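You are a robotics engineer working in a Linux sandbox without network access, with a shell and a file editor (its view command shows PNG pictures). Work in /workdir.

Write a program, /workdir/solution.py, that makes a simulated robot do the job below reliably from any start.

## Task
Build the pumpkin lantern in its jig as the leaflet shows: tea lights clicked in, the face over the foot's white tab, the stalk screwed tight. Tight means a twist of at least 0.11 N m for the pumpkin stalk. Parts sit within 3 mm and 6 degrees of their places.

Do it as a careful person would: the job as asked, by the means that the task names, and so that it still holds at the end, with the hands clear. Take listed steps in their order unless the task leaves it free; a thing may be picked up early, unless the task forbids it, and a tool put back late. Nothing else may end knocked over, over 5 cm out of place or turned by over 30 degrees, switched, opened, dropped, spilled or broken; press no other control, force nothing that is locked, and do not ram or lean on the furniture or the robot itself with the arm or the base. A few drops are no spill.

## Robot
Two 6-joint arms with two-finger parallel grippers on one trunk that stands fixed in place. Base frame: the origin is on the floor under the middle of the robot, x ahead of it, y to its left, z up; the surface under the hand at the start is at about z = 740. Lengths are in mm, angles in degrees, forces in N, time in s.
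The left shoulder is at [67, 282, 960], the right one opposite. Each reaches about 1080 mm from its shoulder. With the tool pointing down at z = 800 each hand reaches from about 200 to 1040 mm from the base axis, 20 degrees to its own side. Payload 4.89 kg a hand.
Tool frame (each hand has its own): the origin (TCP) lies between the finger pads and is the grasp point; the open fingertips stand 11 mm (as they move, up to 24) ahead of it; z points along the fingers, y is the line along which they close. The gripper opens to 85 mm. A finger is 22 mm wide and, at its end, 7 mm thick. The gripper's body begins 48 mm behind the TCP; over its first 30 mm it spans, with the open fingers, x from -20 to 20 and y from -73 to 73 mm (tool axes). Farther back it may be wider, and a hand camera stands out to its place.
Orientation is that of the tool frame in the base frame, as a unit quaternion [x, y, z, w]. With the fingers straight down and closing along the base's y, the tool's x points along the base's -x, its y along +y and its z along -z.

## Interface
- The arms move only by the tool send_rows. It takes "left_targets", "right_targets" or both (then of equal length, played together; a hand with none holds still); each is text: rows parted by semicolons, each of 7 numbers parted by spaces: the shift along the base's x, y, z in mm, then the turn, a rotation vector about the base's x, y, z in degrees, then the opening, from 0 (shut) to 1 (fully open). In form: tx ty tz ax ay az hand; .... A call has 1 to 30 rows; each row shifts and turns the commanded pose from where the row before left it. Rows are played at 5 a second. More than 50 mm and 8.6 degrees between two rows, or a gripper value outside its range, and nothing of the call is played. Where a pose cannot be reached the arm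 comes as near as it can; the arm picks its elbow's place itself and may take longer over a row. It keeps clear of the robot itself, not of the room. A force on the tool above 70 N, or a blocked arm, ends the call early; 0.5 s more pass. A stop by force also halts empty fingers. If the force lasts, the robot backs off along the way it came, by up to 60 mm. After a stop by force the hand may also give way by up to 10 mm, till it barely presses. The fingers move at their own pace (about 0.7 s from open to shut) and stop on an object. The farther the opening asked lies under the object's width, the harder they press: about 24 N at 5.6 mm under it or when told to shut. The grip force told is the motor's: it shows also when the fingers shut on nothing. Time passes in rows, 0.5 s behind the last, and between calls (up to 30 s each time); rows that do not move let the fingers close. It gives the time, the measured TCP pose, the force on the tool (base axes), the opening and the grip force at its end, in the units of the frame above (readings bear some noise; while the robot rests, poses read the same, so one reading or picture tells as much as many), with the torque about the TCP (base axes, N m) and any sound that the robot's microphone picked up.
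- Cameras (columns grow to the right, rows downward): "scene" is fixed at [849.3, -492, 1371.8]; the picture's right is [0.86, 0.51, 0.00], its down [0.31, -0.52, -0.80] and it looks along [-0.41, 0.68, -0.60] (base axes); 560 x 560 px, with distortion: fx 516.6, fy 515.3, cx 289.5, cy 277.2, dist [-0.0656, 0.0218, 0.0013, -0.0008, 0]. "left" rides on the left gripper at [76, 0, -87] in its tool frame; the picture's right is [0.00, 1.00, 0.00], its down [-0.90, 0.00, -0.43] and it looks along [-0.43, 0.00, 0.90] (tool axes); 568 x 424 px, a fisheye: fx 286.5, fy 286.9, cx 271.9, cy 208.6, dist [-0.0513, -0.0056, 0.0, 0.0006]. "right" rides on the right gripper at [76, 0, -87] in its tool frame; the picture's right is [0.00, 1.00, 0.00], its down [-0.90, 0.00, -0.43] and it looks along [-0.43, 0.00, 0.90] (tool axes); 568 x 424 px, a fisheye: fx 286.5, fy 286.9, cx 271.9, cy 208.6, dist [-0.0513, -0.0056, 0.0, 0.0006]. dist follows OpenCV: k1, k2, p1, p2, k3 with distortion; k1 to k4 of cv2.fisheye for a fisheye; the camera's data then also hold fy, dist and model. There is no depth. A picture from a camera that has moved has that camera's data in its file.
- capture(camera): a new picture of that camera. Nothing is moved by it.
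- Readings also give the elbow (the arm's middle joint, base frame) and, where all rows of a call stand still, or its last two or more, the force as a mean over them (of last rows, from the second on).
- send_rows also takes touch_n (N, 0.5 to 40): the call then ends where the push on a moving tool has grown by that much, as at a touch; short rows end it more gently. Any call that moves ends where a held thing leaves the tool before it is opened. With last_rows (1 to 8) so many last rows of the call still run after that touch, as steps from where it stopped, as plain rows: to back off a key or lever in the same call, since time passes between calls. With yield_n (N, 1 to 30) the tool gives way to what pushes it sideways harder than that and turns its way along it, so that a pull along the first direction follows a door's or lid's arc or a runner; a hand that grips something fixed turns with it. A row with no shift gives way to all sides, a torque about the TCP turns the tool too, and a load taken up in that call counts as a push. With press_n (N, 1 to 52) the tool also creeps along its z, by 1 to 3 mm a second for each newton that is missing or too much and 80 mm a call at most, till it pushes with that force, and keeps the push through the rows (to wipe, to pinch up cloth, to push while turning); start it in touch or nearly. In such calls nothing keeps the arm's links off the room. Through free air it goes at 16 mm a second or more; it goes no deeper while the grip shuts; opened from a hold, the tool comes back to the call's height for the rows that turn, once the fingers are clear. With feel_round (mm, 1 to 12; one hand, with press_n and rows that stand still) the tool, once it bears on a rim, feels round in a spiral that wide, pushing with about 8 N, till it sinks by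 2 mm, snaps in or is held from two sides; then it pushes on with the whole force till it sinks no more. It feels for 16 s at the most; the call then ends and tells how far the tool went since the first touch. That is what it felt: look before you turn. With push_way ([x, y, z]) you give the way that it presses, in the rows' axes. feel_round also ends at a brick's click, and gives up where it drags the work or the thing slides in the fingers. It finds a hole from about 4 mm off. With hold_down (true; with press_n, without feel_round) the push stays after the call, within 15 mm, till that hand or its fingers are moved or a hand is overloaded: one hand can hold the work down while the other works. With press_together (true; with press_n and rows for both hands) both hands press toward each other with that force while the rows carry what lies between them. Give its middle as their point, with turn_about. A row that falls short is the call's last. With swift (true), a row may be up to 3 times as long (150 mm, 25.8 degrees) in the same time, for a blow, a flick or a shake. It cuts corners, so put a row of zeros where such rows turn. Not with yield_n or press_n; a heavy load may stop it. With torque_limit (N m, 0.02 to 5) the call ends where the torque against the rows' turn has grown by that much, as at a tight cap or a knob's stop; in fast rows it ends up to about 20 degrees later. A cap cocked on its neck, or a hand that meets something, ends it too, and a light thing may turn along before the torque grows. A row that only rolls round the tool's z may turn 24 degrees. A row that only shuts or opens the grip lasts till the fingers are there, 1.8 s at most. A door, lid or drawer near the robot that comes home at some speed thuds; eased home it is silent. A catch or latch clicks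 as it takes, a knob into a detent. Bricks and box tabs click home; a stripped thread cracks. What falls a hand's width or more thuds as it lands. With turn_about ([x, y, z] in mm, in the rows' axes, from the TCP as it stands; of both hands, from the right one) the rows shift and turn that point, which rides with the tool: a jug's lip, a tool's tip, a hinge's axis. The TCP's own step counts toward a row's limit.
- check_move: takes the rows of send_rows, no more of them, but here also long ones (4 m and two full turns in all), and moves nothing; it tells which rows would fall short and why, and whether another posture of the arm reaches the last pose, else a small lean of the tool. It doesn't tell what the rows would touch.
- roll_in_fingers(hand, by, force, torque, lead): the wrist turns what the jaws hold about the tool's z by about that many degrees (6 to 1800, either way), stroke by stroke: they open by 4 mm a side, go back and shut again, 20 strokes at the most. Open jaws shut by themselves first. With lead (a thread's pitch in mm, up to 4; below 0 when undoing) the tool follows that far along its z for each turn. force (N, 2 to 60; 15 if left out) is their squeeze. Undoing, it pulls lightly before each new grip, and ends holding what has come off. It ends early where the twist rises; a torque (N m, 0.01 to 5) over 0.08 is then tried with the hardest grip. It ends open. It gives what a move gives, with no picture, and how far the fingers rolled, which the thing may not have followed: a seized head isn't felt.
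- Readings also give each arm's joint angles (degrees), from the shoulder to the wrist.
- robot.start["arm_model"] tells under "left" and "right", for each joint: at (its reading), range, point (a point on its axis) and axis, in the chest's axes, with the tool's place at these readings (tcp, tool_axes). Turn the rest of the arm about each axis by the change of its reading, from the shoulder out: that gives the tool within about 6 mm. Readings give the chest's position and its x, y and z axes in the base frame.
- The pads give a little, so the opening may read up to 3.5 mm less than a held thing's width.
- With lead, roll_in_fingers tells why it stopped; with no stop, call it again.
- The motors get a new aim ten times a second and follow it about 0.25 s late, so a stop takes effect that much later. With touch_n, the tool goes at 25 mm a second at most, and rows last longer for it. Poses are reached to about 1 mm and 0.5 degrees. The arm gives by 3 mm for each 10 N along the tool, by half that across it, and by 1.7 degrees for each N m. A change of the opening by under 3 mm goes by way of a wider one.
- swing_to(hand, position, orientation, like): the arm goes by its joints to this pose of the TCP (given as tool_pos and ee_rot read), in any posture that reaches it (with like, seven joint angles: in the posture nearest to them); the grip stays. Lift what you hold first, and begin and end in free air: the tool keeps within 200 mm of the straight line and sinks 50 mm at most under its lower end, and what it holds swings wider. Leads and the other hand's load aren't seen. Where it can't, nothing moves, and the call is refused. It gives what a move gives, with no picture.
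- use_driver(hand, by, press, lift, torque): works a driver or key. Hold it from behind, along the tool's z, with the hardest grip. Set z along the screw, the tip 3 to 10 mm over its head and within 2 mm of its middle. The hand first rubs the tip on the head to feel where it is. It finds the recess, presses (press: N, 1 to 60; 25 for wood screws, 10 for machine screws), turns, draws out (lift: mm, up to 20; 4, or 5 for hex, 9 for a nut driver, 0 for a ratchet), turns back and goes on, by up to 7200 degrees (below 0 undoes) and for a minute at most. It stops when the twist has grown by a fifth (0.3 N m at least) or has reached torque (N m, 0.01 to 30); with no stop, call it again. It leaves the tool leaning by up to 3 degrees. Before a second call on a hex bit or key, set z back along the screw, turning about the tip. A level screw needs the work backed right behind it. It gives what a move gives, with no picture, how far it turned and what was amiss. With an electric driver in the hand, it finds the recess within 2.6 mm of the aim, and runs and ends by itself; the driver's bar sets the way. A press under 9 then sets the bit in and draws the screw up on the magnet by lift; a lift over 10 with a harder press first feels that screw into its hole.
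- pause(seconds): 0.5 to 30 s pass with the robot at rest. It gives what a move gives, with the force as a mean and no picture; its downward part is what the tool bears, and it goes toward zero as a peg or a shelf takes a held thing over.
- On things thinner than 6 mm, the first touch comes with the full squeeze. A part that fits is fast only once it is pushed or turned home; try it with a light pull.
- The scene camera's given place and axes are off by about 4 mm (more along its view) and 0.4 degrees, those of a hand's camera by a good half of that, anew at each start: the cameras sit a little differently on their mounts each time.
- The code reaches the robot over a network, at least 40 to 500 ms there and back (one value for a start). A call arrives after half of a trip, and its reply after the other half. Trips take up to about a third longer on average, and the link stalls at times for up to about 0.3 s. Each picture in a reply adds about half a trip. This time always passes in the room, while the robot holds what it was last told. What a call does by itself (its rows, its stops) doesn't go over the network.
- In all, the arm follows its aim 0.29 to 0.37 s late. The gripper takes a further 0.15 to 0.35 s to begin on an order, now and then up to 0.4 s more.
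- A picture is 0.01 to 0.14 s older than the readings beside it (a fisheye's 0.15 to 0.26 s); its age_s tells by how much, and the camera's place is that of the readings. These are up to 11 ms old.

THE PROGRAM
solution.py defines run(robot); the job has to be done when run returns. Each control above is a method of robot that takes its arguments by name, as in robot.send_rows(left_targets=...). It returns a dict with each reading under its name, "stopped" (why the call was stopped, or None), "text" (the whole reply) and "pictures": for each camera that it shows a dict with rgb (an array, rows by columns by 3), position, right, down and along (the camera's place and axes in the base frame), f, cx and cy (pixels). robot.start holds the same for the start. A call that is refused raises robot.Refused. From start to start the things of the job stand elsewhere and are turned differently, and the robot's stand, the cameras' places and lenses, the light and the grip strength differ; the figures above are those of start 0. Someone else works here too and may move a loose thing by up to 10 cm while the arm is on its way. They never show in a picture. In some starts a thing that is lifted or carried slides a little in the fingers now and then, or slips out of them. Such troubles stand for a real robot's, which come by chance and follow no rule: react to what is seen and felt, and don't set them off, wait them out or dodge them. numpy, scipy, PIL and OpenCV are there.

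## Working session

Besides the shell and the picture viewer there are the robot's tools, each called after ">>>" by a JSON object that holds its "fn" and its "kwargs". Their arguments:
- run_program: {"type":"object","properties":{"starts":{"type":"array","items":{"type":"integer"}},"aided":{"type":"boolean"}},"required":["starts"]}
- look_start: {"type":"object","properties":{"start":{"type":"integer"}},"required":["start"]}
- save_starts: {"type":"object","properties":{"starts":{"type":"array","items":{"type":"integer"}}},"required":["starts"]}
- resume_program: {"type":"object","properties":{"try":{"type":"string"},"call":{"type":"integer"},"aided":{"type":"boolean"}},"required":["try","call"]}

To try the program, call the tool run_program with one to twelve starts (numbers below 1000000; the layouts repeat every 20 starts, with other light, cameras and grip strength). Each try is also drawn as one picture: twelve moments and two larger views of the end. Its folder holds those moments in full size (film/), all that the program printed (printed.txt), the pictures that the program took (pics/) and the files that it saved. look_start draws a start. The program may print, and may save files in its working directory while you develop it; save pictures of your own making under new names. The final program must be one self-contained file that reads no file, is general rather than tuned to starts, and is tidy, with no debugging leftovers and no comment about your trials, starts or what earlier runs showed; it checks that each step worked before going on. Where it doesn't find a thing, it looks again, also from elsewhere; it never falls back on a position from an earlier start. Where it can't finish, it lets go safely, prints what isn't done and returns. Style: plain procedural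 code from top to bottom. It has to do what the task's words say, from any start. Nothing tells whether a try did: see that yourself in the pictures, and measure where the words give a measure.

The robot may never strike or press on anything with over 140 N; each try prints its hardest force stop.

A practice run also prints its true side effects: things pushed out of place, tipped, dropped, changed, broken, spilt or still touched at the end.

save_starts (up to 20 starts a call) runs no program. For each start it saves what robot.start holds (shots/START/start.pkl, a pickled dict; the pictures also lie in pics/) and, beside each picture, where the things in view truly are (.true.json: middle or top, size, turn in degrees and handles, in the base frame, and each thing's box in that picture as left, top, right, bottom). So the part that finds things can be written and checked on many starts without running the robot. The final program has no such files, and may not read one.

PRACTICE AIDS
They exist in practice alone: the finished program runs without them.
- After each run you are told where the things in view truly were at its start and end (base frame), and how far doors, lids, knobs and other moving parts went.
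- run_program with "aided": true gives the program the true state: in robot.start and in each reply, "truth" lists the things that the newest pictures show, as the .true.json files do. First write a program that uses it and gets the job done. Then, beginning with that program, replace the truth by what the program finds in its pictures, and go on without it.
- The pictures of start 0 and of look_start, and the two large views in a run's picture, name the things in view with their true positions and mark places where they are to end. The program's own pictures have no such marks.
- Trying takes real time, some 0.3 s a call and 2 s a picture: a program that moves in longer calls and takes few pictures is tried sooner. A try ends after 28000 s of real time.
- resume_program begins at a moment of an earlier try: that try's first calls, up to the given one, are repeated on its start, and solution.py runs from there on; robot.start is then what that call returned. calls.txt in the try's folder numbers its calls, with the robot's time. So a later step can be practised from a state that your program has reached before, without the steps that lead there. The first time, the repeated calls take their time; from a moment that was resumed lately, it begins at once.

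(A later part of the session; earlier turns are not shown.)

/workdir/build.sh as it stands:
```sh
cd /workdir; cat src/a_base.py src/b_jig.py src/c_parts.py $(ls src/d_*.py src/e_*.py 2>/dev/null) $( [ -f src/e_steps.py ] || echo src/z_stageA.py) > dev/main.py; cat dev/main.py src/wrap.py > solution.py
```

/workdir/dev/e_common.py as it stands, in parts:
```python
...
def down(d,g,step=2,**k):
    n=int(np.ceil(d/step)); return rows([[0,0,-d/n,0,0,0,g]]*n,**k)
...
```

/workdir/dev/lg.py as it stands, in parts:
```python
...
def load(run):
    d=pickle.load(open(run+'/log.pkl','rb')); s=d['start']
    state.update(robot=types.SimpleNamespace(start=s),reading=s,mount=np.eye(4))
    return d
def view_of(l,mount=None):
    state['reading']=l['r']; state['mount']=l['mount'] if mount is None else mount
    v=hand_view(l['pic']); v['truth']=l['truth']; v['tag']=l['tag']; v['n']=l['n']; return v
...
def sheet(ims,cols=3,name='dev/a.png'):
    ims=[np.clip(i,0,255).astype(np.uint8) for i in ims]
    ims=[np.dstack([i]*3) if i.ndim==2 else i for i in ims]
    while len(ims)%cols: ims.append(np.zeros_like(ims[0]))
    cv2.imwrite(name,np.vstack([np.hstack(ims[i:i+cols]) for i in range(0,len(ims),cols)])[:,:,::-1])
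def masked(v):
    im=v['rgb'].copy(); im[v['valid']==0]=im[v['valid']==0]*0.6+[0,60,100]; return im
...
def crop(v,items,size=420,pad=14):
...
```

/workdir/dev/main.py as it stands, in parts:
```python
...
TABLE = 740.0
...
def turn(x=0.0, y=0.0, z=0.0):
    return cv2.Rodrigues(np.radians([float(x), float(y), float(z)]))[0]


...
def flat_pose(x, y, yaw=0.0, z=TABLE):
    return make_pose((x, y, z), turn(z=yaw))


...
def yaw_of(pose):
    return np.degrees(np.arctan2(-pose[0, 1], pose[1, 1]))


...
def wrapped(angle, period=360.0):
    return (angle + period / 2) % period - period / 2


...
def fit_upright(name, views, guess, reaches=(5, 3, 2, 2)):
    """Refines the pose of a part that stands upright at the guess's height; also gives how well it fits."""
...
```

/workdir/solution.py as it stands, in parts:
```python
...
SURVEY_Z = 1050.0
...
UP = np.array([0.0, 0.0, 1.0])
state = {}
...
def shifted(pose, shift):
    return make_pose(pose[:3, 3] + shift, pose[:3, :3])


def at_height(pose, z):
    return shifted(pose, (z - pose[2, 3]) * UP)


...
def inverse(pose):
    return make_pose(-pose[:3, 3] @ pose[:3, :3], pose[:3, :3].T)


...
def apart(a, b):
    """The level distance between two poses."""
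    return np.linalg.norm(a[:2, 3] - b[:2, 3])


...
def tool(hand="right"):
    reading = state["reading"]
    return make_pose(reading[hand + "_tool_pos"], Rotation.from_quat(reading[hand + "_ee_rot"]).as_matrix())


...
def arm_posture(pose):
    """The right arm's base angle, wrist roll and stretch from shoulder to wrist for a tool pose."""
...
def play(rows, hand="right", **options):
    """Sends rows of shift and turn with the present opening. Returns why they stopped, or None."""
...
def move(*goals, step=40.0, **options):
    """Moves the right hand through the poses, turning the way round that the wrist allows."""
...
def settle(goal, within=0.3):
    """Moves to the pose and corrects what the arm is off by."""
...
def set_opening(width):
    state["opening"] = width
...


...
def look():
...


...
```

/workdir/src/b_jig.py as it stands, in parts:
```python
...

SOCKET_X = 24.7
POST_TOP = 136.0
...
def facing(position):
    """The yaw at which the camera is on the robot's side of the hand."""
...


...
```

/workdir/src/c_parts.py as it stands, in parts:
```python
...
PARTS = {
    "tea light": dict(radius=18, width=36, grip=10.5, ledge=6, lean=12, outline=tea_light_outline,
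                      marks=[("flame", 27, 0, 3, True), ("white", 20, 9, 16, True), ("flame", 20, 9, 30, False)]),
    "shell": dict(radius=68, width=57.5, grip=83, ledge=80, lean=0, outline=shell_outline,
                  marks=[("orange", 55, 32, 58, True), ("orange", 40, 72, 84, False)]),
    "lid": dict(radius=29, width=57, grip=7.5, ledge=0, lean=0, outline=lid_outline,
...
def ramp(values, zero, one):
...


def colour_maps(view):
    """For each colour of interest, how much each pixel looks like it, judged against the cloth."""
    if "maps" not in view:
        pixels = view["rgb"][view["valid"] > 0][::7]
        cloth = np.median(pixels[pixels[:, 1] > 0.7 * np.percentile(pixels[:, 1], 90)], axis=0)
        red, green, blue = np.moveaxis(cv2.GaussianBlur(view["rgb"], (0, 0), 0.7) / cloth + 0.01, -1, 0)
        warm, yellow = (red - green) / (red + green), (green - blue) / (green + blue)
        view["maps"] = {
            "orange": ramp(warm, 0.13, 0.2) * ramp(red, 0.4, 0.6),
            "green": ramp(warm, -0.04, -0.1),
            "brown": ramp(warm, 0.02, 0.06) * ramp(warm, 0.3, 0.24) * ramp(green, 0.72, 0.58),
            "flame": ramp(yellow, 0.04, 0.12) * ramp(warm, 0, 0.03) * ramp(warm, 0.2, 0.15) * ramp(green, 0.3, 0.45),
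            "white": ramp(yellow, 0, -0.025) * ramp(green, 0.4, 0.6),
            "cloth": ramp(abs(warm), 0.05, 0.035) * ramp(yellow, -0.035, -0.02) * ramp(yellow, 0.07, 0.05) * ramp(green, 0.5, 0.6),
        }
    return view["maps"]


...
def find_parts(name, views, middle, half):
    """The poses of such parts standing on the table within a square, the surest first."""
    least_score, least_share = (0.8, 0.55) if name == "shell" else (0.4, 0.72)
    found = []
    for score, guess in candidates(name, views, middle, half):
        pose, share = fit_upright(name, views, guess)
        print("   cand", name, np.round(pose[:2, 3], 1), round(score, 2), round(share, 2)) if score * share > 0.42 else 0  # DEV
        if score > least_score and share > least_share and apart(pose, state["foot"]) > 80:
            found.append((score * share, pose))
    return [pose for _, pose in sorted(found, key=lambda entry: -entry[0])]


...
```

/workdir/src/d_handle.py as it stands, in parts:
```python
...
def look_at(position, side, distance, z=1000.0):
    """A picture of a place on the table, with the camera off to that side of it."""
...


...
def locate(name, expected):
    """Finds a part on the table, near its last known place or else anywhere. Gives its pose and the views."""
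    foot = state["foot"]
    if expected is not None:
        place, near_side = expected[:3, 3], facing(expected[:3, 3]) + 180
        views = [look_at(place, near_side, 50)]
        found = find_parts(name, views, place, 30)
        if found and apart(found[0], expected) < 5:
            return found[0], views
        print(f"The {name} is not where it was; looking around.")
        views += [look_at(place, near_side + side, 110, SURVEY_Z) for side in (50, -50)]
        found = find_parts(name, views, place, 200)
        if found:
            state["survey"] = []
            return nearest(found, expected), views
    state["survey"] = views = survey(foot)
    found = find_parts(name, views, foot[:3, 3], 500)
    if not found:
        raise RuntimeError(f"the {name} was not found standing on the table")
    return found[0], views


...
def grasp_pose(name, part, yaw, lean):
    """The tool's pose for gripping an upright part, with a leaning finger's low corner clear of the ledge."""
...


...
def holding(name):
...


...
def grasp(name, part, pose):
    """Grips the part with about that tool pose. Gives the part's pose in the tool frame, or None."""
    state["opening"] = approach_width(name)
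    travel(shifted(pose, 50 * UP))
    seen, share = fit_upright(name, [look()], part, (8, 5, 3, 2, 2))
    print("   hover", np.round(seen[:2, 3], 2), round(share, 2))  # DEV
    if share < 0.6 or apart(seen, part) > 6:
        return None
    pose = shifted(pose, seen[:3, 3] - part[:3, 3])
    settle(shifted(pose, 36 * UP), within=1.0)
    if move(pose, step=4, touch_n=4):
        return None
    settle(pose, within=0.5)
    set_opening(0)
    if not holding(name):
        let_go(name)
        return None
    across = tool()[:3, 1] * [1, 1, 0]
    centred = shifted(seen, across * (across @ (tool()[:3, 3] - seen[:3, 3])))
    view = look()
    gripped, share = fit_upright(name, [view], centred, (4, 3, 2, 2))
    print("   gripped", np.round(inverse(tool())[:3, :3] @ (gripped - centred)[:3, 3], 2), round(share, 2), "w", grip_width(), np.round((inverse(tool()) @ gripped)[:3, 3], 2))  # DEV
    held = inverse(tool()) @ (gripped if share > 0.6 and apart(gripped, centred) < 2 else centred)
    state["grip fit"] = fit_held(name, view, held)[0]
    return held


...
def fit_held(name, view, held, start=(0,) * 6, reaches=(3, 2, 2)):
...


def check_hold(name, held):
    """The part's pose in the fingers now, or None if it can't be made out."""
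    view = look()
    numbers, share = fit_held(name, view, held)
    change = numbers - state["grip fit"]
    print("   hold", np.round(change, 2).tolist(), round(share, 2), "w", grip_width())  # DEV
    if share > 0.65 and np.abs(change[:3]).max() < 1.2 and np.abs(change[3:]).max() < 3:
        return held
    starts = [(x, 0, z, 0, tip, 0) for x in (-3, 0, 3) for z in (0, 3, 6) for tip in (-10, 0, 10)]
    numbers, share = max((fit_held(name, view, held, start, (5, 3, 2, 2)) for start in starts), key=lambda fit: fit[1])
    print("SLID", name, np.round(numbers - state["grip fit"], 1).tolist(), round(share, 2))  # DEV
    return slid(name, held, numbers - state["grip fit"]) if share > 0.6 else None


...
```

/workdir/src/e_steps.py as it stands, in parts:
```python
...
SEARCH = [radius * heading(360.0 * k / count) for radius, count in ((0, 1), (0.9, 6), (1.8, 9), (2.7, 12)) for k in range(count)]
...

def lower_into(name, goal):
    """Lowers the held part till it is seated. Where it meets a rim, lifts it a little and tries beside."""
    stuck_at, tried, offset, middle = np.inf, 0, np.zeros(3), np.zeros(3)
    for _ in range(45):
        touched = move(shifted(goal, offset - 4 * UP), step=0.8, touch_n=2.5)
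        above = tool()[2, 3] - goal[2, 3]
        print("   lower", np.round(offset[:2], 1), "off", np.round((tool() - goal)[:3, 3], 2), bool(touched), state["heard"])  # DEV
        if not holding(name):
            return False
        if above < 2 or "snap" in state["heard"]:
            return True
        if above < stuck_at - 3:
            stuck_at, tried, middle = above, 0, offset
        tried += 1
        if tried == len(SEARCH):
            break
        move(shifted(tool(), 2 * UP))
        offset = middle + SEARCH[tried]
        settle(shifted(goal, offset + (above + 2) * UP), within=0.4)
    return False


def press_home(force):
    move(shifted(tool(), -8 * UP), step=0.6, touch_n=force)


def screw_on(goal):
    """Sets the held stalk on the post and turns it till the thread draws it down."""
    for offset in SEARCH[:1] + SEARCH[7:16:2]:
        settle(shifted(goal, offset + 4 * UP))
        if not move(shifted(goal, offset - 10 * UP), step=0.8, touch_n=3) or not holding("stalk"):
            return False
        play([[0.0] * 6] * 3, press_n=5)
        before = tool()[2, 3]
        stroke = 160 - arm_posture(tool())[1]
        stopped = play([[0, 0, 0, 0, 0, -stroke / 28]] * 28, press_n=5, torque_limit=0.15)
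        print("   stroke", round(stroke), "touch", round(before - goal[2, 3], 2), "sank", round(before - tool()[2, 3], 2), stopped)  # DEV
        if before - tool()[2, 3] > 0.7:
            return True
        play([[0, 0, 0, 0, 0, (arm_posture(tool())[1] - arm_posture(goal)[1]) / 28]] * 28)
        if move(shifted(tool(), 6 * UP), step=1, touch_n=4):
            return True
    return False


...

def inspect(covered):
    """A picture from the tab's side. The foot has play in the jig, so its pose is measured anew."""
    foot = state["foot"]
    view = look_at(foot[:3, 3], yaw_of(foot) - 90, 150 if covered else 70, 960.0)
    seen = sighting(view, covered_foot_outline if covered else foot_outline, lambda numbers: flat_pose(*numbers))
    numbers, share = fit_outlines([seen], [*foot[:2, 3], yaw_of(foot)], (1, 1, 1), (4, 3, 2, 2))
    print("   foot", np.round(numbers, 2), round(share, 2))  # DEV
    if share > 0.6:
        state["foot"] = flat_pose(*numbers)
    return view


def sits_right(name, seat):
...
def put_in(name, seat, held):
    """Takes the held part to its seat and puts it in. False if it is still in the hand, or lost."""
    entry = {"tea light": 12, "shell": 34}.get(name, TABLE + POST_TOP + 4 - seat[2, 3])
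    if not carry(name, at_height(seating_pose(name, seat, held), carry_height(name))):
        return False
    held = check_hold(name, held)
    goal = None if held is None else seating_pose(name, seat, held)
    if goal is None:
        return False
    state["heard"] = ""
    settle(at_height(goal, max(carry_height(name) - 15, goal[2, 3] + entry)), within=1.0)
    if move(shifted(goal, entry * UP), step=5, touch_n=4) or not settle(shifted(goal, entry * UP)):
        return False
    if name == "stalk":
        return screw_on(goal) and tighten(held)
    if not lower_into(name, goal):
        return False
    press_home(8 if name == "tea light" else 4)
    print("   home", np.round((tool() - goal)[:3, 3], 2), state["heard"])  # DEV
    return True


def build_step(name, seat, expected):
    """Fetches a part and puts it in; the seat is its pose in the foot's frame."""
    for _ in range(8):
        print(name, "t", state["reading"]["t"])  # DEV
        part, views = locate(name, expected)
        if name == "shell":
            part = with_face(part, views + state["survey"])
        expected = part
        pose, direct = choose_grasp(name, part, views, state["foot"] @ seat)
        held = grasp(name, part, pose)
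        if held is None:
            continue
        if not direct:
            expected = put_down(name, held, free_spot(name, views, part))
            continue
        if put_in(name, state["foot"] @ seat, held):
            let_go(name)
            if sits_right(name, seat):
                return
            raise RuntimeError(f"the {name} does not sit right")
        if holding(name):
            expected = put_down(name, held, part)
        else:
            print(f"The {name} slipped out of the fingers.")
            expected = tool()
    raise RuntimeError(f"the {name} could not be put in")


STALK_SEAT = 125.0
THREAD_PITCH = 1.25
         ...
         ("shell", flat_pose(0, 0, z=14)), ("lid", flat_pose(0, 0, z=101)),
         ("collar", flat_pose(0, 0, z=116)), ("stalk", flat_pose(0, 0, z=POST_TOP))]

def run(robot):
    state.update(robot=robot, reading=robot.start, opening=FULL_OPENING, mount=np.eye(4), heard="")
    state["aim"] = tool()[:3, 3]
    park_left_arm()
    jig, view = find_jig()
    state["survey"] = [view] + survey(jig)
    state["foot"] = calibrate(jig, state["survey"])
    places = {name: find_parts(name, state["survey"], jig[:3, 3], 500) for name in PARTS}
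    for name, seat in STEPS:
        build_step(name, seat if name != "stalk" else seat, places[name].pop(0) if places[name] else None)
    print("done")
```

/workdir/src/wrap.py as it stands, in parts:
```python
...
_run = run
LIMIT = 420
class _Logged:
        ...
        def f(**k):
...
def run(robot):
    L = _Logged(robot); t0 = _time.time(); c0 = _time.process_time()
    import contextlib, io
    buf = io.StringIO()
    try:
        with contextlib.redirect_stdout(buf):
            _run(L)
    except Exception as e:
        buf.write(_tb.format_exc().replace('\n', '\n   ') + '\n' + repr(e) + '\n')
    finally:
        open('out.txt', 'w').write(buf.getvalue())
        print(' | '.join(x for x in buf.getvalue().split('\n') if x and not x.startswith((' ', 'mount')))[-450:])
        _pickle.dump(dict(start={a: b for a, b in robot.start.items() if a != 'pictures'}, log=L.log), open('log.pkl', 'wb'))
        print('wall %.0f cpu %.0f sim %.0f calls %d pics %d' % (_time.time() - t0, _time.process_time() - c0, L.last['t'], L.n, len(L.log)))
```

View /workdir/start0/pics/000_scene.png

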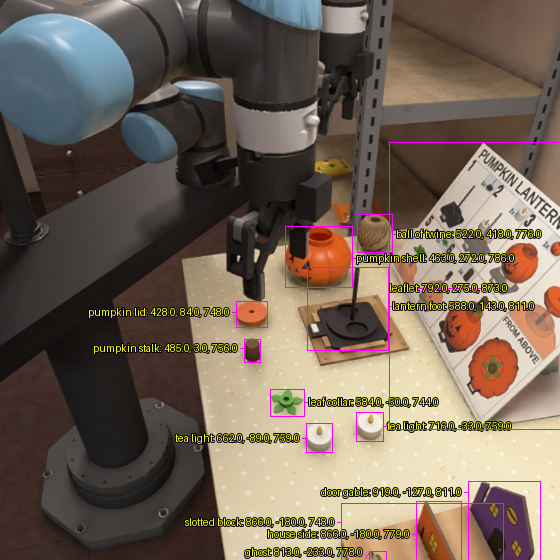

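```bash
cd /workdir; grep -A1 "touch_n': 2.5" runs/012_start2/moves.txt | grep -v '^--' | grep '^    t' | cut -c1-170 | head -60; echo; tail -22 runs/012_start0/moves.txt | cut -c1-260
```

```text
    t 87.0 [618.7, -9.7, 789.6] F [-0.2, -0.5, -0.5] T [-0.01, -0.08, -0.02] w 35.5 39.9 q7 63.7 stopped in row 18 (right hand): the force on the tool changed by as much 
    t 147.7 [576.6, 31.5, 795.1] F [-0.2, 0.6, 0.1] T [0.02, 0.0, 0.02] w 35.7 39.4 q7 -102.9 stopped in row 13 (right hand): the force on the tool changed by as much as 
    t 151.9 [576.4, 31.4, 794.7] F [0.0, 0.4, 0.3] T [-0.02, 0.0, 0.0] w 35.7 39.5 q7 -102.9 stopped in row 7 (right hand): the force on the tool changed by as much as wa
    t 160.5 [576.9, 32.5, 795.0] F [-0.4, -1.0, 0.7] T [-0.02, 0.0, 0.01] w 35.7 39.6 q7 -103.4 stopped in row 6 (right hand): the force on the tool changed by as much as
    t 169.1 [575.2, 32.1, 795.0] F [0.0, -0.8, -0.9] T [-0.07, 0.03, 0.03] w 35.7 39.6 q7 -102.7 stopped in row 6 (right hand): the force on the tool changed by as much a
    t 177.7 [574.9, 31.5, 795.4] F [0.0, -0.3, 0.0] T [0.01, -0.02, -0.01] w 35.7 39.6 q7 -102.9 stopped in row 6 (right hand): the force on the tool changed by as much a
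    t 181.8 [575.4, 31.0, 795.3] F [-0.3, 0.6, -0.5] T [0.0, 0.01, 0.0] w 35.7 39.5 q7 -102.9 stopped in row 6 (right hand): the force on the tool changed by as much as w
    t 185.8 [576.9, 30.7, 795.6] F [0.0, 0.4, -0.1] T [0.05, -0.01, 0.0] w 35.7 38.9 q7 -103.1 stopped in row 6 (right hand): the force on the tool changed by as much as 
    t 192.0 [577.7, 31.2, 796.1] F [0.1, -0.2, 0.0] T [0.07, 0.01, 0.02] w 35.7 39.6 q7 -103.1 stopped in row 5 (right hand): the force on the tool changed by as much as 
    t 198.5 [577.3, 32.6, 795.4] F [-0.4, -0.7, 0.2] T [0.01, 0.02, -0.03] w 35.7 40.0 q7 -103.0 stopped in row 7 (right hand): the force on the tool changed by as much a
    t 203.9 [575.9, 33.0, 795.1] F [0.5, 0.0, 0.7] T [0.01, 0.04, 0.0] w 35.7 39.9 q7 -102.7 stopped in row 7 (right hand): the force on the tool changed by as much as wa
    t 211.4 [575.1, 32.8, 795.4] F [0.0, -0.4, 0.6] T [0.04, -0.02, -0.02] w 35.7 39.4 q7 -102.7 stopped in row 6 (right hand): the force on the tool changed by as much a
    t 215.3 [574.5, 32.4, 795.8] F [0.3, 0.0, 0.0] T [-0.02, 0.01, -0.03] w 35.7 39.5 q7 -102.8 stopped in row 5 (right hand): the force on the tool changed by as much as
    t 219.3 [574.6, 31.4, 795.8] F [1.0, 0.8, 0.5] T [-0.02, -0.01, 0.0] w 35.7 39.0 q7 -102.9 stopped in row 6 (right hand): the force on the tool changed by as much as 
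    t 225.8 [575.0, 30.1, 795.9] F [-0.1, 0.0, 0.7] T [0.01, -0.05, 0.02] w 35.7 39.5 q7 -103.1 stopped in row 7 (right hand): the force on the tool changed by as much as
    t 231.9 [576.3, 30.1, 795.7] F [-0.7, -0.7, 1.4] T [0.01, 0.01, 0.01] w 35.7 39.0 q7 -103.0 stopped in row 5 (right hand): the force on the tool changed by as much as
    t 236.0 [577.2, 30.6, 795.6] F [-0.4, -0.1, 0.3] T [0.03, 0.01, -0.02] w 35.7 39.3 q7 -103.6 stopped in row 6 (right hand): the force on the tool changed by as much a
    t 239.9 [578.6, 31.5, 796.5] F [-0.5, 0.3, 0.5] T [0.04, 0.01, 0.01] w 35.7 39.3 q7 -102.8 stopped in row 5 (right hand): the force on the tool changed by as much as 
    t 248.4 [577.9, 33.4, 796.8] F [-1.0, -0.1, 0.3] T [0.06, -0.01, 0.02] w 35.7 39.5 q7 -102.6 stopped in row 5 (right hand): the force on the tool changed by as much a
    t 256.9 [576.9, 33.2, 796.6] F [-0.5, 0.6, 0.3] T [-0.02, 0.01, -0.01] w 35.7 40.0 q7 -102.7 stopped in row 5 (right hand): the force on the tool changed by as much a
    t 263.2 [575.7, 34.0, 796.6] F [-0.1, -0.6, 0.0] T [-0.05, 0.0, -0.03] w 35.7 39.0 q7 -103.0 stopped in row 6 (right hand): the force on the tool changed by as much a
    t 271.8 [574.9, 34.0, 796.6] F [-0.4, 0.5, 0.3] T [0.01, 0.01, 0.02] w 35.7 39.5 q7 -102.4 stopped in row 6 (right hand): the force on the tool changed by as much as 
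    t 280.4 [573.1, 32.9, 796.8] F [0.4, -0.4, 0.8] T [0.01, 0.0, -0.02] w 35.7 39.3 q7 -102.9 stopped in row 6 (right hand): the force on the tool changed by as much as 
    t 286.5 [572.8, 31.3, 796.9] F [-0.7, -0.1, 0.4] T [-0.02, 0.02, 0.0] w 35.7 39.2 q7 -103.1 stopped in row 5 (right hand): the force on the tool changed by as much as
    t 293.1 [573.8, 30.2, 796.2] F [0.4, 0.0, -0.1] T [-0.04, -0.02, 0.04] w 35.7 39.3 q7 -103.1 stopped in row 7 (right hand): the force on the tool changed by as much a
    t 297.2 [574.7, 29.2, 796.2] F [0.1, -0.1, 0.8] T [0.01, -0.03, 0.01] w 35.7 39.8 q7 -103.3 stopped in row 6 (right hand): the force on the tool changed by as much as
    t 305.9 [576.1, 29.4, 796.1] F [0.0, 0.6, -0.1] T [0.05, 0.01, -0.01] w 35.7 39.9 q7 -102.9 stopped in row 6 (right hand): the force on the tool changed by as much as
    t 314.3 [577.6, 29.0, 796.7] F [-0.7, 0.2, -0.1] T [-0.02, -0.02, -0.01] w 35.7 39.7 q7 -103.6 stopped in row 5 (right hand): the force on the tool changed by as much
    t 318.4 [577.6, 30.6, 795.8] F [-1.0, 0.5, 0.2] T [0.03, 0.02, 0.01] w 35.7 39.4 q7 -102.9 stopped in row 7 (right hand): the force on the tool changed by as much as 
    t 382.9 [576.3, 31.0, 794.0] F [-0.2, -0.3, -0.2] T [0.02, 0.01, 0.02] w 35.6 40.0 q7 -103.0 stopped in row 11 (right hand): the force on the tool changed by as much 
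    t 391.6 [576.3, 31.1, 793.8] F [-0.5, -0.1, -1.5] T [0.0, 0.01, 0.0] w 35.6 39.7 q7 -102.8 stopped in row 6 (right hand): the force on the tool changed by as much as 
    t 400.1 [576.5, 31.3, 794.4] F [-0.7, 0.6, 0.3] T [0.02, 0.03, 0.01] w 35.6 39.5 q7 -102.8 stopped in row 6 (right hand): the force on the tool changed by as much as 
    t 404.3 [575.4, 31.9, 793.8] F [-0.2, 0.3, -0.1] T [0.0, 0.02, -0.02] w 35.6 39.4 q7 -102.7 stopped in row 6 (right hand): the force on the tool changed by as much as
    t 413.8 [575.5, 31.7, 789.4] F [-0.5, 0.2, 0.2] T [0.04, -0.02, -0.03] w 35.6 39.9 q7 -102.7 stopped in row 10 (right hand): the force on the tool changed by as much 

222 send_rows {'right_targets': (2, '0.159 0.223 -0.130 0.350 -0.230 0.285 0.000')} 
    t 395.6 [598.0, 152.0, 916.2] F [-0.1, 0.3, -1.0] T [0.01, -0.02, 0.02] w 24.8 24.2 q7 -156.9  
223 send_rows {'right_targets': (19, '-0.006 -0.002 -0.781 -0.020 -0.005 -0.009 0.000'), 'touch_n': 3} 
    t 399.2 [597.8, 152.7, 908.1] F [0.1, -0.5, 0.4] T [0.08, 0.01, 0.0] w 24.8 23.7 q7 -156.7 stopped in row 14 (right hand): the force on the tool changed by as much as was asked; the commanded pose now lies on the row's line, as far along as the tool got {'
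224 send_rows {'right_targets': (3, '0.000 0.000 0.000 0.000 0.000 0.000 0.000'), 'press_n': 5} 
    t 400.6 [598.1, 152.5, 907.9] F [-1.3, -1.1, 5.6] T [0.07, 0.08, -0.02] w 24.8 24.1 q7 -156.7  
225 send_rows {'right_targets': (28, '0.000 0.000 0.000 0.000 0.000 -11.313 0.000'), 'press_n': 5, 'torque_limit': 0.15} 
    t 407.1 [598.5, 152.8, 906.8] F [-0.6, -0.8, 6.1] T [-0.06, 0.09, 0.03] w 24.8 24.3 q7 160.1  
226 send_rows {'right_targets': (2, '0.000 0.000 0.000 0.000 0.000 0.000 0.412')} 
    t 409.1 [598.5, 152.7, 906.8] F [-0.4, -0.1, 0.4] T [0.01, 0.03, -0.01] w 35.4 0.1 q7 160.1  
227 send_rows {'right_targets': (23, '-0.051 -0.037 -0.144 0.006 0.010 7.723 0.412')} 
    t 414.6 [595.4, 152.7, 902.1] F [0.3, -0.8, 0.3] T [-0.04, -0.03, 0.02] w 35.4 0.1 q7 -9.8  
228 send_rows {'right_targets': (2, '1.279 -0.532 0.992 -0.105 -0.045 -0.001 0.412')} 
    t 415.8 [596.7, 152.3, 902.0] F [0.2, 0.3, 0.2] T [-0.01, 0.01, 0.02] w 35.4 0.0 q7 -9.8  
229 send_rows {'right_targets': (2, '0.434 -0.272 1.057 -0.105 -0.045 -0.001 0.412')} 
    t 417.0 [597.0, 152.3, 903.3] F [0.6, 0.3, -0.1] T [-0.03, 0.01, 0.02] w 35.4 0.1 q7 -9.8  
230 send_rows {'right_targets': (2, '0.239 -0.272 0.212 -0.105 -0.045 -0.001 0.412')} 
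    t 418.2 [597.0, 152.2, 904.1] F [0.2, -0.4, 0.7] T [-0.02, -0.01, 0.0] w 35.4 0.1 q7 -9.8  
231 send_rows {'right_targets': (2, '0.239 -0.207 -0.308 -0.105 -0.045 -0.001 0.412')} 
    t 419.5 [597.4, 151.4, 904.2] F [-0.3, -1.8, -0.7] T [0.01, 0.01, 0.01] w 35.4 0.0 q7 -9.7  
232 roll_in_fingers {'hand': (1, 'right'), 'by': 1440, 'force': 15, 'torque': 0.15, 'lead': 1.25} 
    t 486.9 [597.9, 151.4, 901.3] F [-0.2, 0.3, 0.8] T [-0.01, -0.01, 0.02] w 37.4 0.0 q7 150.0  {'fingers rolled': 1060.0, 'strokes': 7}
```

```bash
cd /workdir; for i in 2 3; do echo == $i; grep -v "^     \|lower" runs/012_start$i/out.txt | cut -c1-150 | head -60; done
```

```text
== 2
mount [-1.18, -0.59, -1.34, -0.09, -0.09, -0.21, 597.1, 11.08, -44.98, 0.2, -0.1, 0.11] 0.97
   cand tea light [ 489.2 -113.8] 0.86 0.85
   cand tea light [759.6 -50.2] 0.83 0.88
   cand shell [365.6  43.4] 1.0 0.91
   cand lid [ 567.2 -154.7] 0.99 0.99
   cand collar [ 689.2 -175. ] 0.92 0.99
   cand stalk [ 649.  -281.7] 1.0 1.0
   cand stalk [ 807.9 -380. ] 0.85 0.55
tea light t 33.0
   cand tea light [759.8 -50.6] 0.94 0.7
The tea light is not where it was; looking around.
   cand tea light [759.7 -50.2] 0.92 0.8
   grasp tea light cost 1.7 yaw 58 direct True
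   hover [759.73 -50.64] 0.89
   gripped [-0.26  0.03 -0.06] 0.88 w 35.5 [-2.82 -0.06 33.86]
   hold [0.04, -0.04, 0.28, -0.07, 0.39, -0.0] 0.9 w 35.5
   home [ 0.86 -0.16 -0.2 ] snap
   foot [597.29  10.67 -44.83] 0.88
   sits tea light [0.24 0.44] 0.83 turned 0.0
tea light t 97.3
   cand tea light [ 489.7 -113.8] 0.88 0.63
The tea light is not where it was; looking around.
   cand tea light [624.6   1.3] 0.89 0.81
   cand tea light [ 489.4 -114. ] 0.86 0.75
   grasp tea light cost 1.29 yaw -175 direct True
   hover [ 489.28 -113.68] 0.85
   gripped [ 0.1  -0.15  0.02] 0.84 w 35.7 [-1.94 -0.08 34.13]
   hold [-0.02, 0.04, 0.0, -0.14, 0.16, -0.0] 0.87 w 35.7
tea light t 331.9
   cand tea light [ 490.  -112.9] 0.83 0.63
The tea light is not where it was; looking around.
   cand tea light [6.244e+02 3.000e-01] 0.91 0.83
   cand tea light [ 489.8 -112.8] 0.85 0.73
   grasp tea light cost 0.94 yaw -174 direct True
   hover [ 489.11 -112.94] 0.88
   gripped [ 0.43 -0.29  0.09] 0.87 w 36.1 [-2.23 -0.36 33.16]
   hold [0.45, -0.04, -0.96, -0.16, -0.31, -0.0] 0.92 w 36.1
   home [-0.56  0.71  0.3 ] snap
Traceback (most recent call last):
KeyError('dev time limit')
== 3
mount [-0.97, 1.29, -1.2, 0.13, -0.01, 0.02, 530.34, 85.31, -90.06, 0.22, -0.1, 0.06] 0.96
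   cand tea light [355.5 141.7] 0.86 0.87
   cand tea light [ 503.7 -216.6] 0.78 0.9
   cand shell [520.7 265.7] 1.0 0.79
   cand lid [291.3  23.8] 1.0 0.96
   cand collar [497.3 -68.4] 0.92 0.99
   cand stalk [425.5 -45.7] 1.0 0.98
tea light t 33.4
   cand tea light [355.5 141.5] 0.88 0.8
   grasp tea light cost 0.3 yaw 52 direct True
   hover [355.35 141.66] 0.78
   gripped [ 0.05 -0.12  0.01] 0.75 w 35.9 [-1.85 -0.17 33.57]
   hold [-0.05, 0.17, 0.12, 0.05, 1.19, 0.0] 0.87 w 35.9
   home [ 0.23 -0.89  0.2 ] snap
   foot [530.37  84.7  -90.04] 0.81
   sits tea light [0.53 0.39] 0.81 turned 0.0
tea light t 135.6
The tea light is not where it was; looking around.
   cand tea light [ 504.  -216.2] 0.87 0.7
   cand tea light [ 503.5 -216.2] 0.71 0.87
   grasp tea light cost 3.1 yaw -85 direct True
   hover [ 503.33 -216.68] 0.79
   gripped [0.09 0.01 0.02] 0.82 w 35.6 [-2.210e+00  1.000e-02  3.409e+01]
   hold [-0.15, -0.32, -0.53, 0.53, -0.34, 0.0] 0.87 w 35.6
   home [ 0.08 -0.04  0.1 ] snap
   foot [530.34  84.75 -89.85] 0.83
   sits tea light [0.16 0.49] 0.83 turned 0.0
shell t 230.5
   cand shell [520.  265.6] 0.95 0.99
   face -55.5 0.91
   grasp shell cost 1.54 yaw 46 direct True
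   hover [520.58 265.26] 0.95
   gripped [ 0.17 -0.03  0.  ] 0.94 w 56.8 [ -0.17  -0.19 102.3 ]
   hold [-0.03, 0.14, 0.15, -0.04, -0.27, -0.0] 0.98 w 56.8
   home [ 0.77 -0.12  0.2 ] 
   foot [530.58  84.15 -90.23] 0.88
   sits shell [-0.4   1.53] 1.0 turned 0.7
lid t 290.2
   cand lid [291.7  23.6] 1.0 1.0
   grasp lid cost 5.3 yaw 172 direct True
   hover [290.75  23.84] 0.94
   gripped [-0.5   0.04 -0.  ] 0.95 w 57.6 [-0.22 -0.11 26.5 ]
   hold [0.26, 0.24, -0.36, -0.22, 0.86, 0.0] 1.0 w 57.6
   home [-0.37  1.47  0.3 ] 
   foot [529.92  84.58 -90.1 ] 1.0
   sits lid [-0.48  0.48] 0.64 turned 0.0
collar t 343.8
   cand collar [497.9 -68.3] 0.87 1.0
   grasp collar cost 0.57 yaw 89 direct True
   hover [497.03 -68.15] 0.66
   gripped [-0.2  -0.31  0.  ] 0.66 w 22.1 [-0.46 -0.31 27.8 ]
   hold [-0.23, 0.27, 0.39, 0.23, 0.22, -0.03] 0.85 w 22.1
   home [0.2  1.07 0.  ] 
   foot [529.49  84.46 -90.07] 0.87
   sits collar [-0.7   0.73] 0.8 turned 2.2
stalk t 400.5
   cand stalk [425.  -46.7] 1.0 1.0
   grasp stalk cost 0.95 yaw 86 direct True
   hover [425.32 -46.94] 0.9
   gripped [-0.29 -0.06 -0.  ] 0.93 w 24.8 [-0.1  -0.11 35.6 ]
```

```bash
cd /workdir; cat > dev/t9.py <<'E'
from lg import *
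np.set_printoptions(precision=2,suppress=True,linewidth=200)
ims=[]
for run in sorted(glob.glob(sys.argv[1])):
    d=load(run); L=d['log']
    for i,l in enumerate(L):
        if 'grasp' in l['tag'] and abs(l['r']['right_gripper_width']-22)<2:
            for k in (-1,0,1,2):
                if i+k>=len(L): continue
                v=view_of(L[i+k]); T=[t for t in v['truth'] if t['name']=='leaf collar']
                if not T: continue
                t=T[0]; c=np.array(t['centre']); z=TABLE if k<1 else c[2]-4.5
                g=flat_pose(*(c-turn(z=t['yaw'])@[2.6,0,0])[:2],t['yaw'],z=z)
                p,s=fit_upright('collar',[v],g)
                print(run[-7:],k,L[i+k]['tag'][:22],'truth',c,t['yaw'],'fit',p[:3,3],'dyaw %.1f share %.2f'%(wrapped(yaw_of(p)-t['yaw'],72),s),'rel tool %.1f'%wrapped(t['yaw']-yaw_of(v['tool']),72))
                v2=dict(v,rgb=masked(v)); ims.append(crop(v2,[(collar_outline,p)],size=330))
sheet(ims,4)
E
sh build.sh; OMP_NUM_THREADS=1 python3 dev/t9.py 'runs/012_*'
```

```text
_start0 -1 grasp/build_step/run truth [584. -50. 744.] 114.0 fit [585.66 -52.39 740.  ] dyaw -0.2 share 0.72 rel tool 4.7
_start0 0 grasp/build_step/run truth [584. -49. 745.] 114.0 fit [585.76 -52.34 740.  ] dyaw -2.3 share 0.61 rel tool 5.2
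_start0 1 check_hold/put_in/buil truth [594. 153. 920.] 173.0 fit [596.66 153.36 915.5 ] dyaw 0.1 share 0.46 rel tool 4.8
_start0 2 look_from/look_at/insp truth [594. 153. 860.] 173.0 fit [598.04 153.29 855.5 ] dyaw 0.6 share 0.71 rel tool -15.8
_start1 -1 grasp/build_step/run truth [ 564. -105.  744.] 42.0 fit [ 561.75 -106.58  740.  ] dyaw -0.4 share 0.79 rel tool 22.2
_start1 0 grasp/build_step/run truth [ 564. -105.  745.] 42.0 fit [ 561.27 -106.14  740.  ] dyaw -2.1 share 0.53 rel tool 21.9
_start1 1 check_hold/put_in/buil truth [634.  42. 920.] -45.0 fit [632.48  44.24 915.5 ] dyaw -1.2 share 0.70 rel tool 21.7
_start1 2 look_from/look_at/insp truth [635.  43. 860.] -44.0 fit [633.19  45.24 855.5 ] dyaw -0.5 share 0.97 rel tool -17.2
_start3 -1 grasp/build_step/run truth [497. -71. 744.] -97.0 fit [497.03 -68.15 740.  ] dyaw -0.6 share 0.67 rel tool 30.1
_start3 0 grasp/build_step/run truth [497. -71. 745.] -97.0 fit [497.83 -67.97 740.  ] dyaw -2.5 share 0.66 rel tool 30.5
_start3 1 check_hold/put_in/buil truth [526.  84. 922.] -159.0 fit [528.4   85.16 917.5 ] dyaw -2.2 share 0.66 rel tool 30.9
_start3 2 look_from/look_at/insp truth [527.  85. 860.] -160.0 fit [530.65  85.18 855.5 ] dyaw 0.1 share 0.78 rel tool -16.2
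```

View /workdir/dev/a.png

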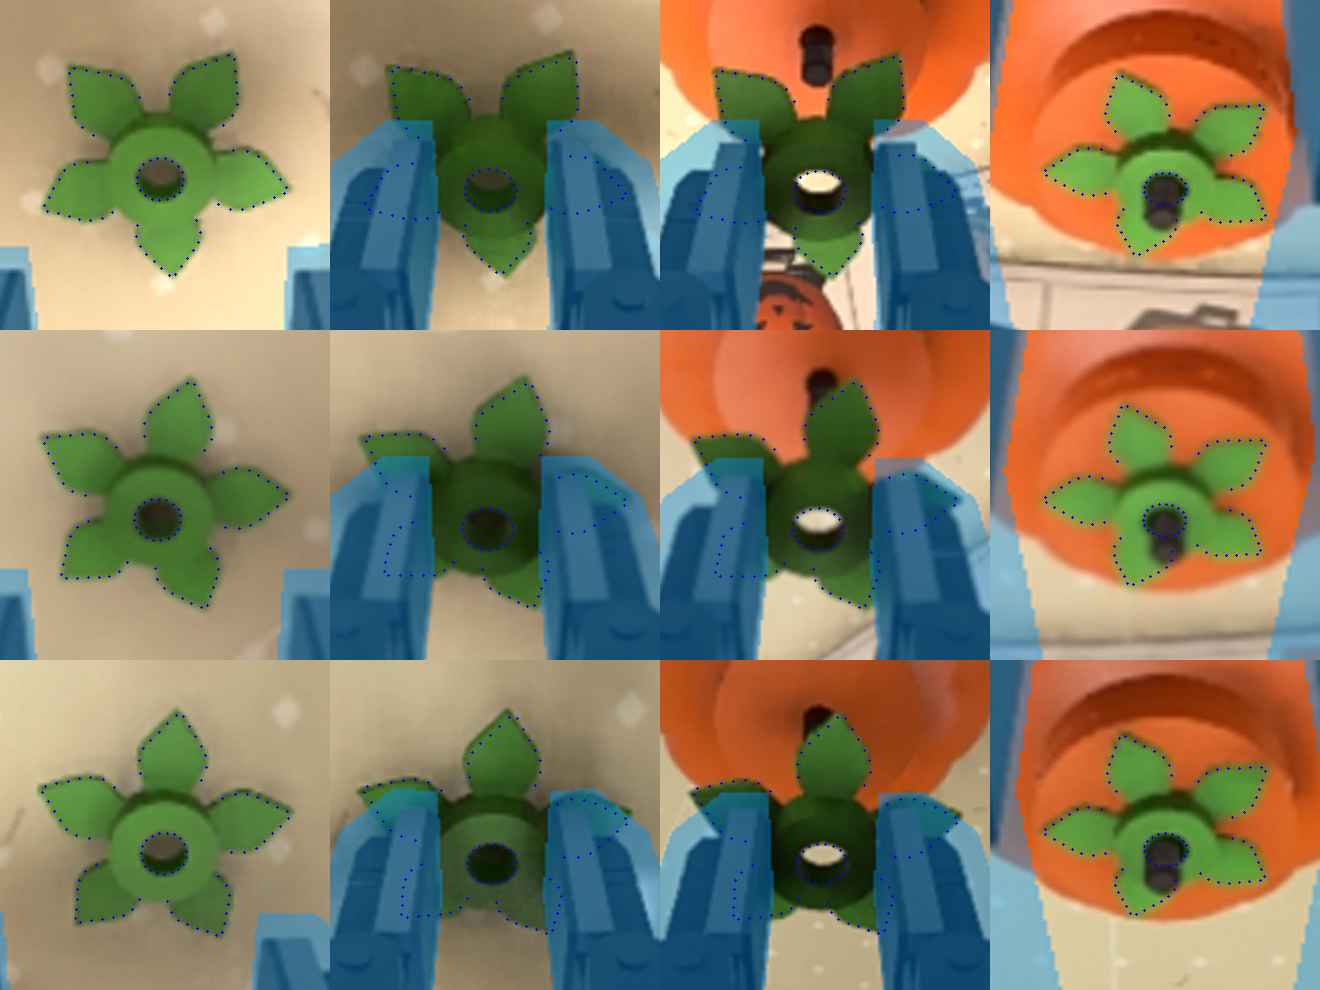

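```bash
cd /workdir; python3 - <<'E'
import re
def sub(f,a,b):
    s=open(f).read(); assert s.count(a)==1,(f,a,s.count(a)); open(f,'w').write(s.replace(a,b))
sub('src/b_jig.py','SOCKET_X = 24.7','SOCKET_X = 25.1')
sub('src/c_parts.py','''    least_score, least_share = (0.8, 0.55) if name == "shell" else (0.4, 0.72)''',
 '''    least_score, least_share = {"shell": (0.8, 0.55), "tea light": (0.4, 0.52)}.get(name, (0.4, 0.72))''')
sub('src/c_parts.py','''            "cloth": ramp(abs(warm), 0.05, 0.035) * ramp(yellow, -0.035, -0.02) * ramp(yellow, 0.07, 0.05) * ramp(green, 0.5, 0.6),
        }
''','''            "cloth": ramp(abs(warm), 0.05, 0.035) * ramp(yellow, -0.035, -0.02) * ramp(yellow, 0.08, 0.06) * ramp(green, 0.4, 0.5),
        }
        view["maps"]["cloth"] = cv2.morphologyEx(view["maps"]["cloth"], cv2.MORPH_CLOSE, np.ones((7, 7)))
''')
sub('src/d_handle.py','''        views = [look_at(place, near_side, 50)]
''','''        views = [look_at(place, near_side + side, 75) for side in (40, -40)]
''')
sub('src/d_handle.py','''        views += [look_at(place, near_side + side, 110, SURVEY_Z) for side in (50, -50)]''',
 '''        views += [look_at(place, near_side + side, 110, SURVEY_Z) for side in (-70, 70)]''')
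sub('src/d_handle.py','''    held = inverse(tool()) @ (gripped if share > 0.6 and apart(gripped, centred) < 2 else centred)
''','''    if share > 0.55 and apart(gripped, centred) < 2:
        centred = shifted(centred, (gripped - centred)[:3, 3])
    held = inverse(tool()) @ centred
''')
sub('src/d_handle.py','''np.abs(change[:3]).max() < 1.2 and''','''np.abs(change[:3]).max() < 1.5 and''')
sub('src/wrap.py','LIMIT = 420','LIMIT = 1000')
sub('src/wrap.py',"buf.write(_tb.format_exc().replace('\\n', '\\n   ') + '\\n' + repr(e) + '\\n')","buf.write('   ' + ' < '.join('%s:%d' % (f.name, f.lineno) for f in _tb.extract_tb(e.__traceback__)[::-1]) + '\\n' + repr(e) + '\\n')")
s=open('src/e_steps.py').read()
a=s.index('def lower_into'); b=s.index('def press_home')
s=s[:a]+'''def lower_into(name, goal):
    """Lowers the held part till it is seated. Where it meets a rim, lifts it a little and tries beside."""
    stuck_at, tried, offset, middle = np.inf, 0, np.zeros(3), np.zeros(3)
    for _ in range(45):
        touched = move(shifted(goal, offset - 4 * UP), step=0.8, touch_n=2.5)
        above = tool()[2, 3] - goal[2, 3]
        print("   lower", np.round(offset[:2], 1), "off", np.round((tool() - goal)[:3, 3], 2), bool(touched), state["heard"])  # DEV
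        if name == "tea light" and 2 < above < 5.7:
            state["nudges"] = state.get("nudges", 0)  # DEV
            if state["variant"]:
                play([[0.0] * 6] * 3, press_n=8, feel_round=1.5, push_way=[0, 0, -1])
            else:
                move(shifted(tool(), -9 * UP), step=0.6, touch_n=7)
            above = tool()[2, 3] - goal[2, 3]
            print("   nudge", state["variant"], "off", np.round((tool() - goal)[:3, 3], 2), state["heard"], state["reading"]["stopped"])  # DEV
            print("   tilt", np.round(fit_held(name, look(), state["held"])[0] - state["grip fit"], 1))  # DEV
        if not holding(name):
            return False
        if above < 2 or "snap" in state["heard"]:
            return True
        if above < stuck_at - 3:
            stuck_at, tried, middle = above, 0, offset
        tried += 1
        if tried == len(SEARCH):
            break
        move(shifted(tool(), 2 * UP))
        offset = middle + SEARCH[tried]
        settle(shifted(goal, offset + (above + 2) * UP), within=0.4)
    return False


'''+s[b:]
a=s.index('def screw_on'); b=s.index('def inspect')
s=s[:a]+'''def start_thread(goal):
    """Presses the stalk onto the post and turns it, gripping anew, till the thread has drawn it down."""
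    sunk = 0.0
    for stroke in range(4):
        if stroke:
            start = at_height(goal, goal[2, 3] - sunk)
            set_opening(PARTS["stalk"]["width"] + 10)
            settle(start, within=0.4)
            set_opening(0)
        if not holding("stalk"):
            return None
        play([[0.0] * 6] * 3, press_n=5)
        before = tool()[2, 3]
        angle = 160 - arm_posture(tool())[1]
        stopped = play([[0, 0, 0, 0, 0, -angle / 28]] * 28, press_n=5, torque_limit=0.15)
        sunk += before - tool()[2, 3]
        print("   stroke", round(angle), "touch", round(before - goal[2, 3], 2), "sank", round(before - tool()[2, 3], 2), stopped)  # DEV
        if sunk > 1.5:
            return sunk
    return None


def tighten(bottom):
    """Turns the stalk down its thread, from that height of its underside, till it is tight."""
    set_opening(PARTS["stalk"]["width"] + 10)
    for _ in range(6):
        axis = at_height(state["foot"], TABLE + max(bottom - 3, STALK_SEAT))
        settle(grasp_pose("stalk", axis, facing(axis[:3, 3]), 0))
        state["reading"] = state["robot"].roll_in_fingers(hand="right", by=1440, force=15, torque=0.15, lead=THREAD_PITCH)
        state["aim"] = tool()[:3, 3]
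        bottom -= THREAD_PITCH * state["reading"].get("fingers rolled", 0) / 360
        print("   rolled", state["reading"].get("fingers rolled"), round(bottom, 1), state["reading"]["stopped"], state["reading"].get("heard"))  # DEV
        if "torque" in (state["reading"]["stopped"] or ""):
            return True
    return False


'''+s[b:]
s=s.replace('''    if name == "stalk":
        return screw_on(goal) and tighten(held)
    if not lower_into(name, goal):
        return False
''','''    state["held"] = held  # DEV
    state["variant"] = (seat[:3, 3] - state["foot"][:3, 3]) @ state["foot"][:3, 0] > 0  # DEV
    if not lower_into(name, goal):
        return False
    if name == "stalk":
        sunk = start_thread(shifted(goal, (tool() - goal)[:3, 3]))
        return sunk is not None and tighten(STALK_ENTRY - sunk)
''')
s=s.replace('STALK_SEAT = 125.0','STALK_ENTRY = 132.0\nSTALK_SEAT = 125.0').replace('("stalk", flat_pose(0, 0, z=POST_TOP))','("stalk", flat_pose(0, 0, z=STALK_ENTRY))')
s=s.replace('seat if name != "stalk" else seat','seat')
s=s.replace('''            if sits_right(name, seat):
                return''','''            if sits_right(name, at_height(seat, STALK_SEAT) if name == "stalk" else seat):
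                return''')
open('src/e_steps.py','w').write(s)
E
sh build.sh; python3 -c "import ast;ast.parse(open('solution.py').read())"
```

```text
(no output)
```

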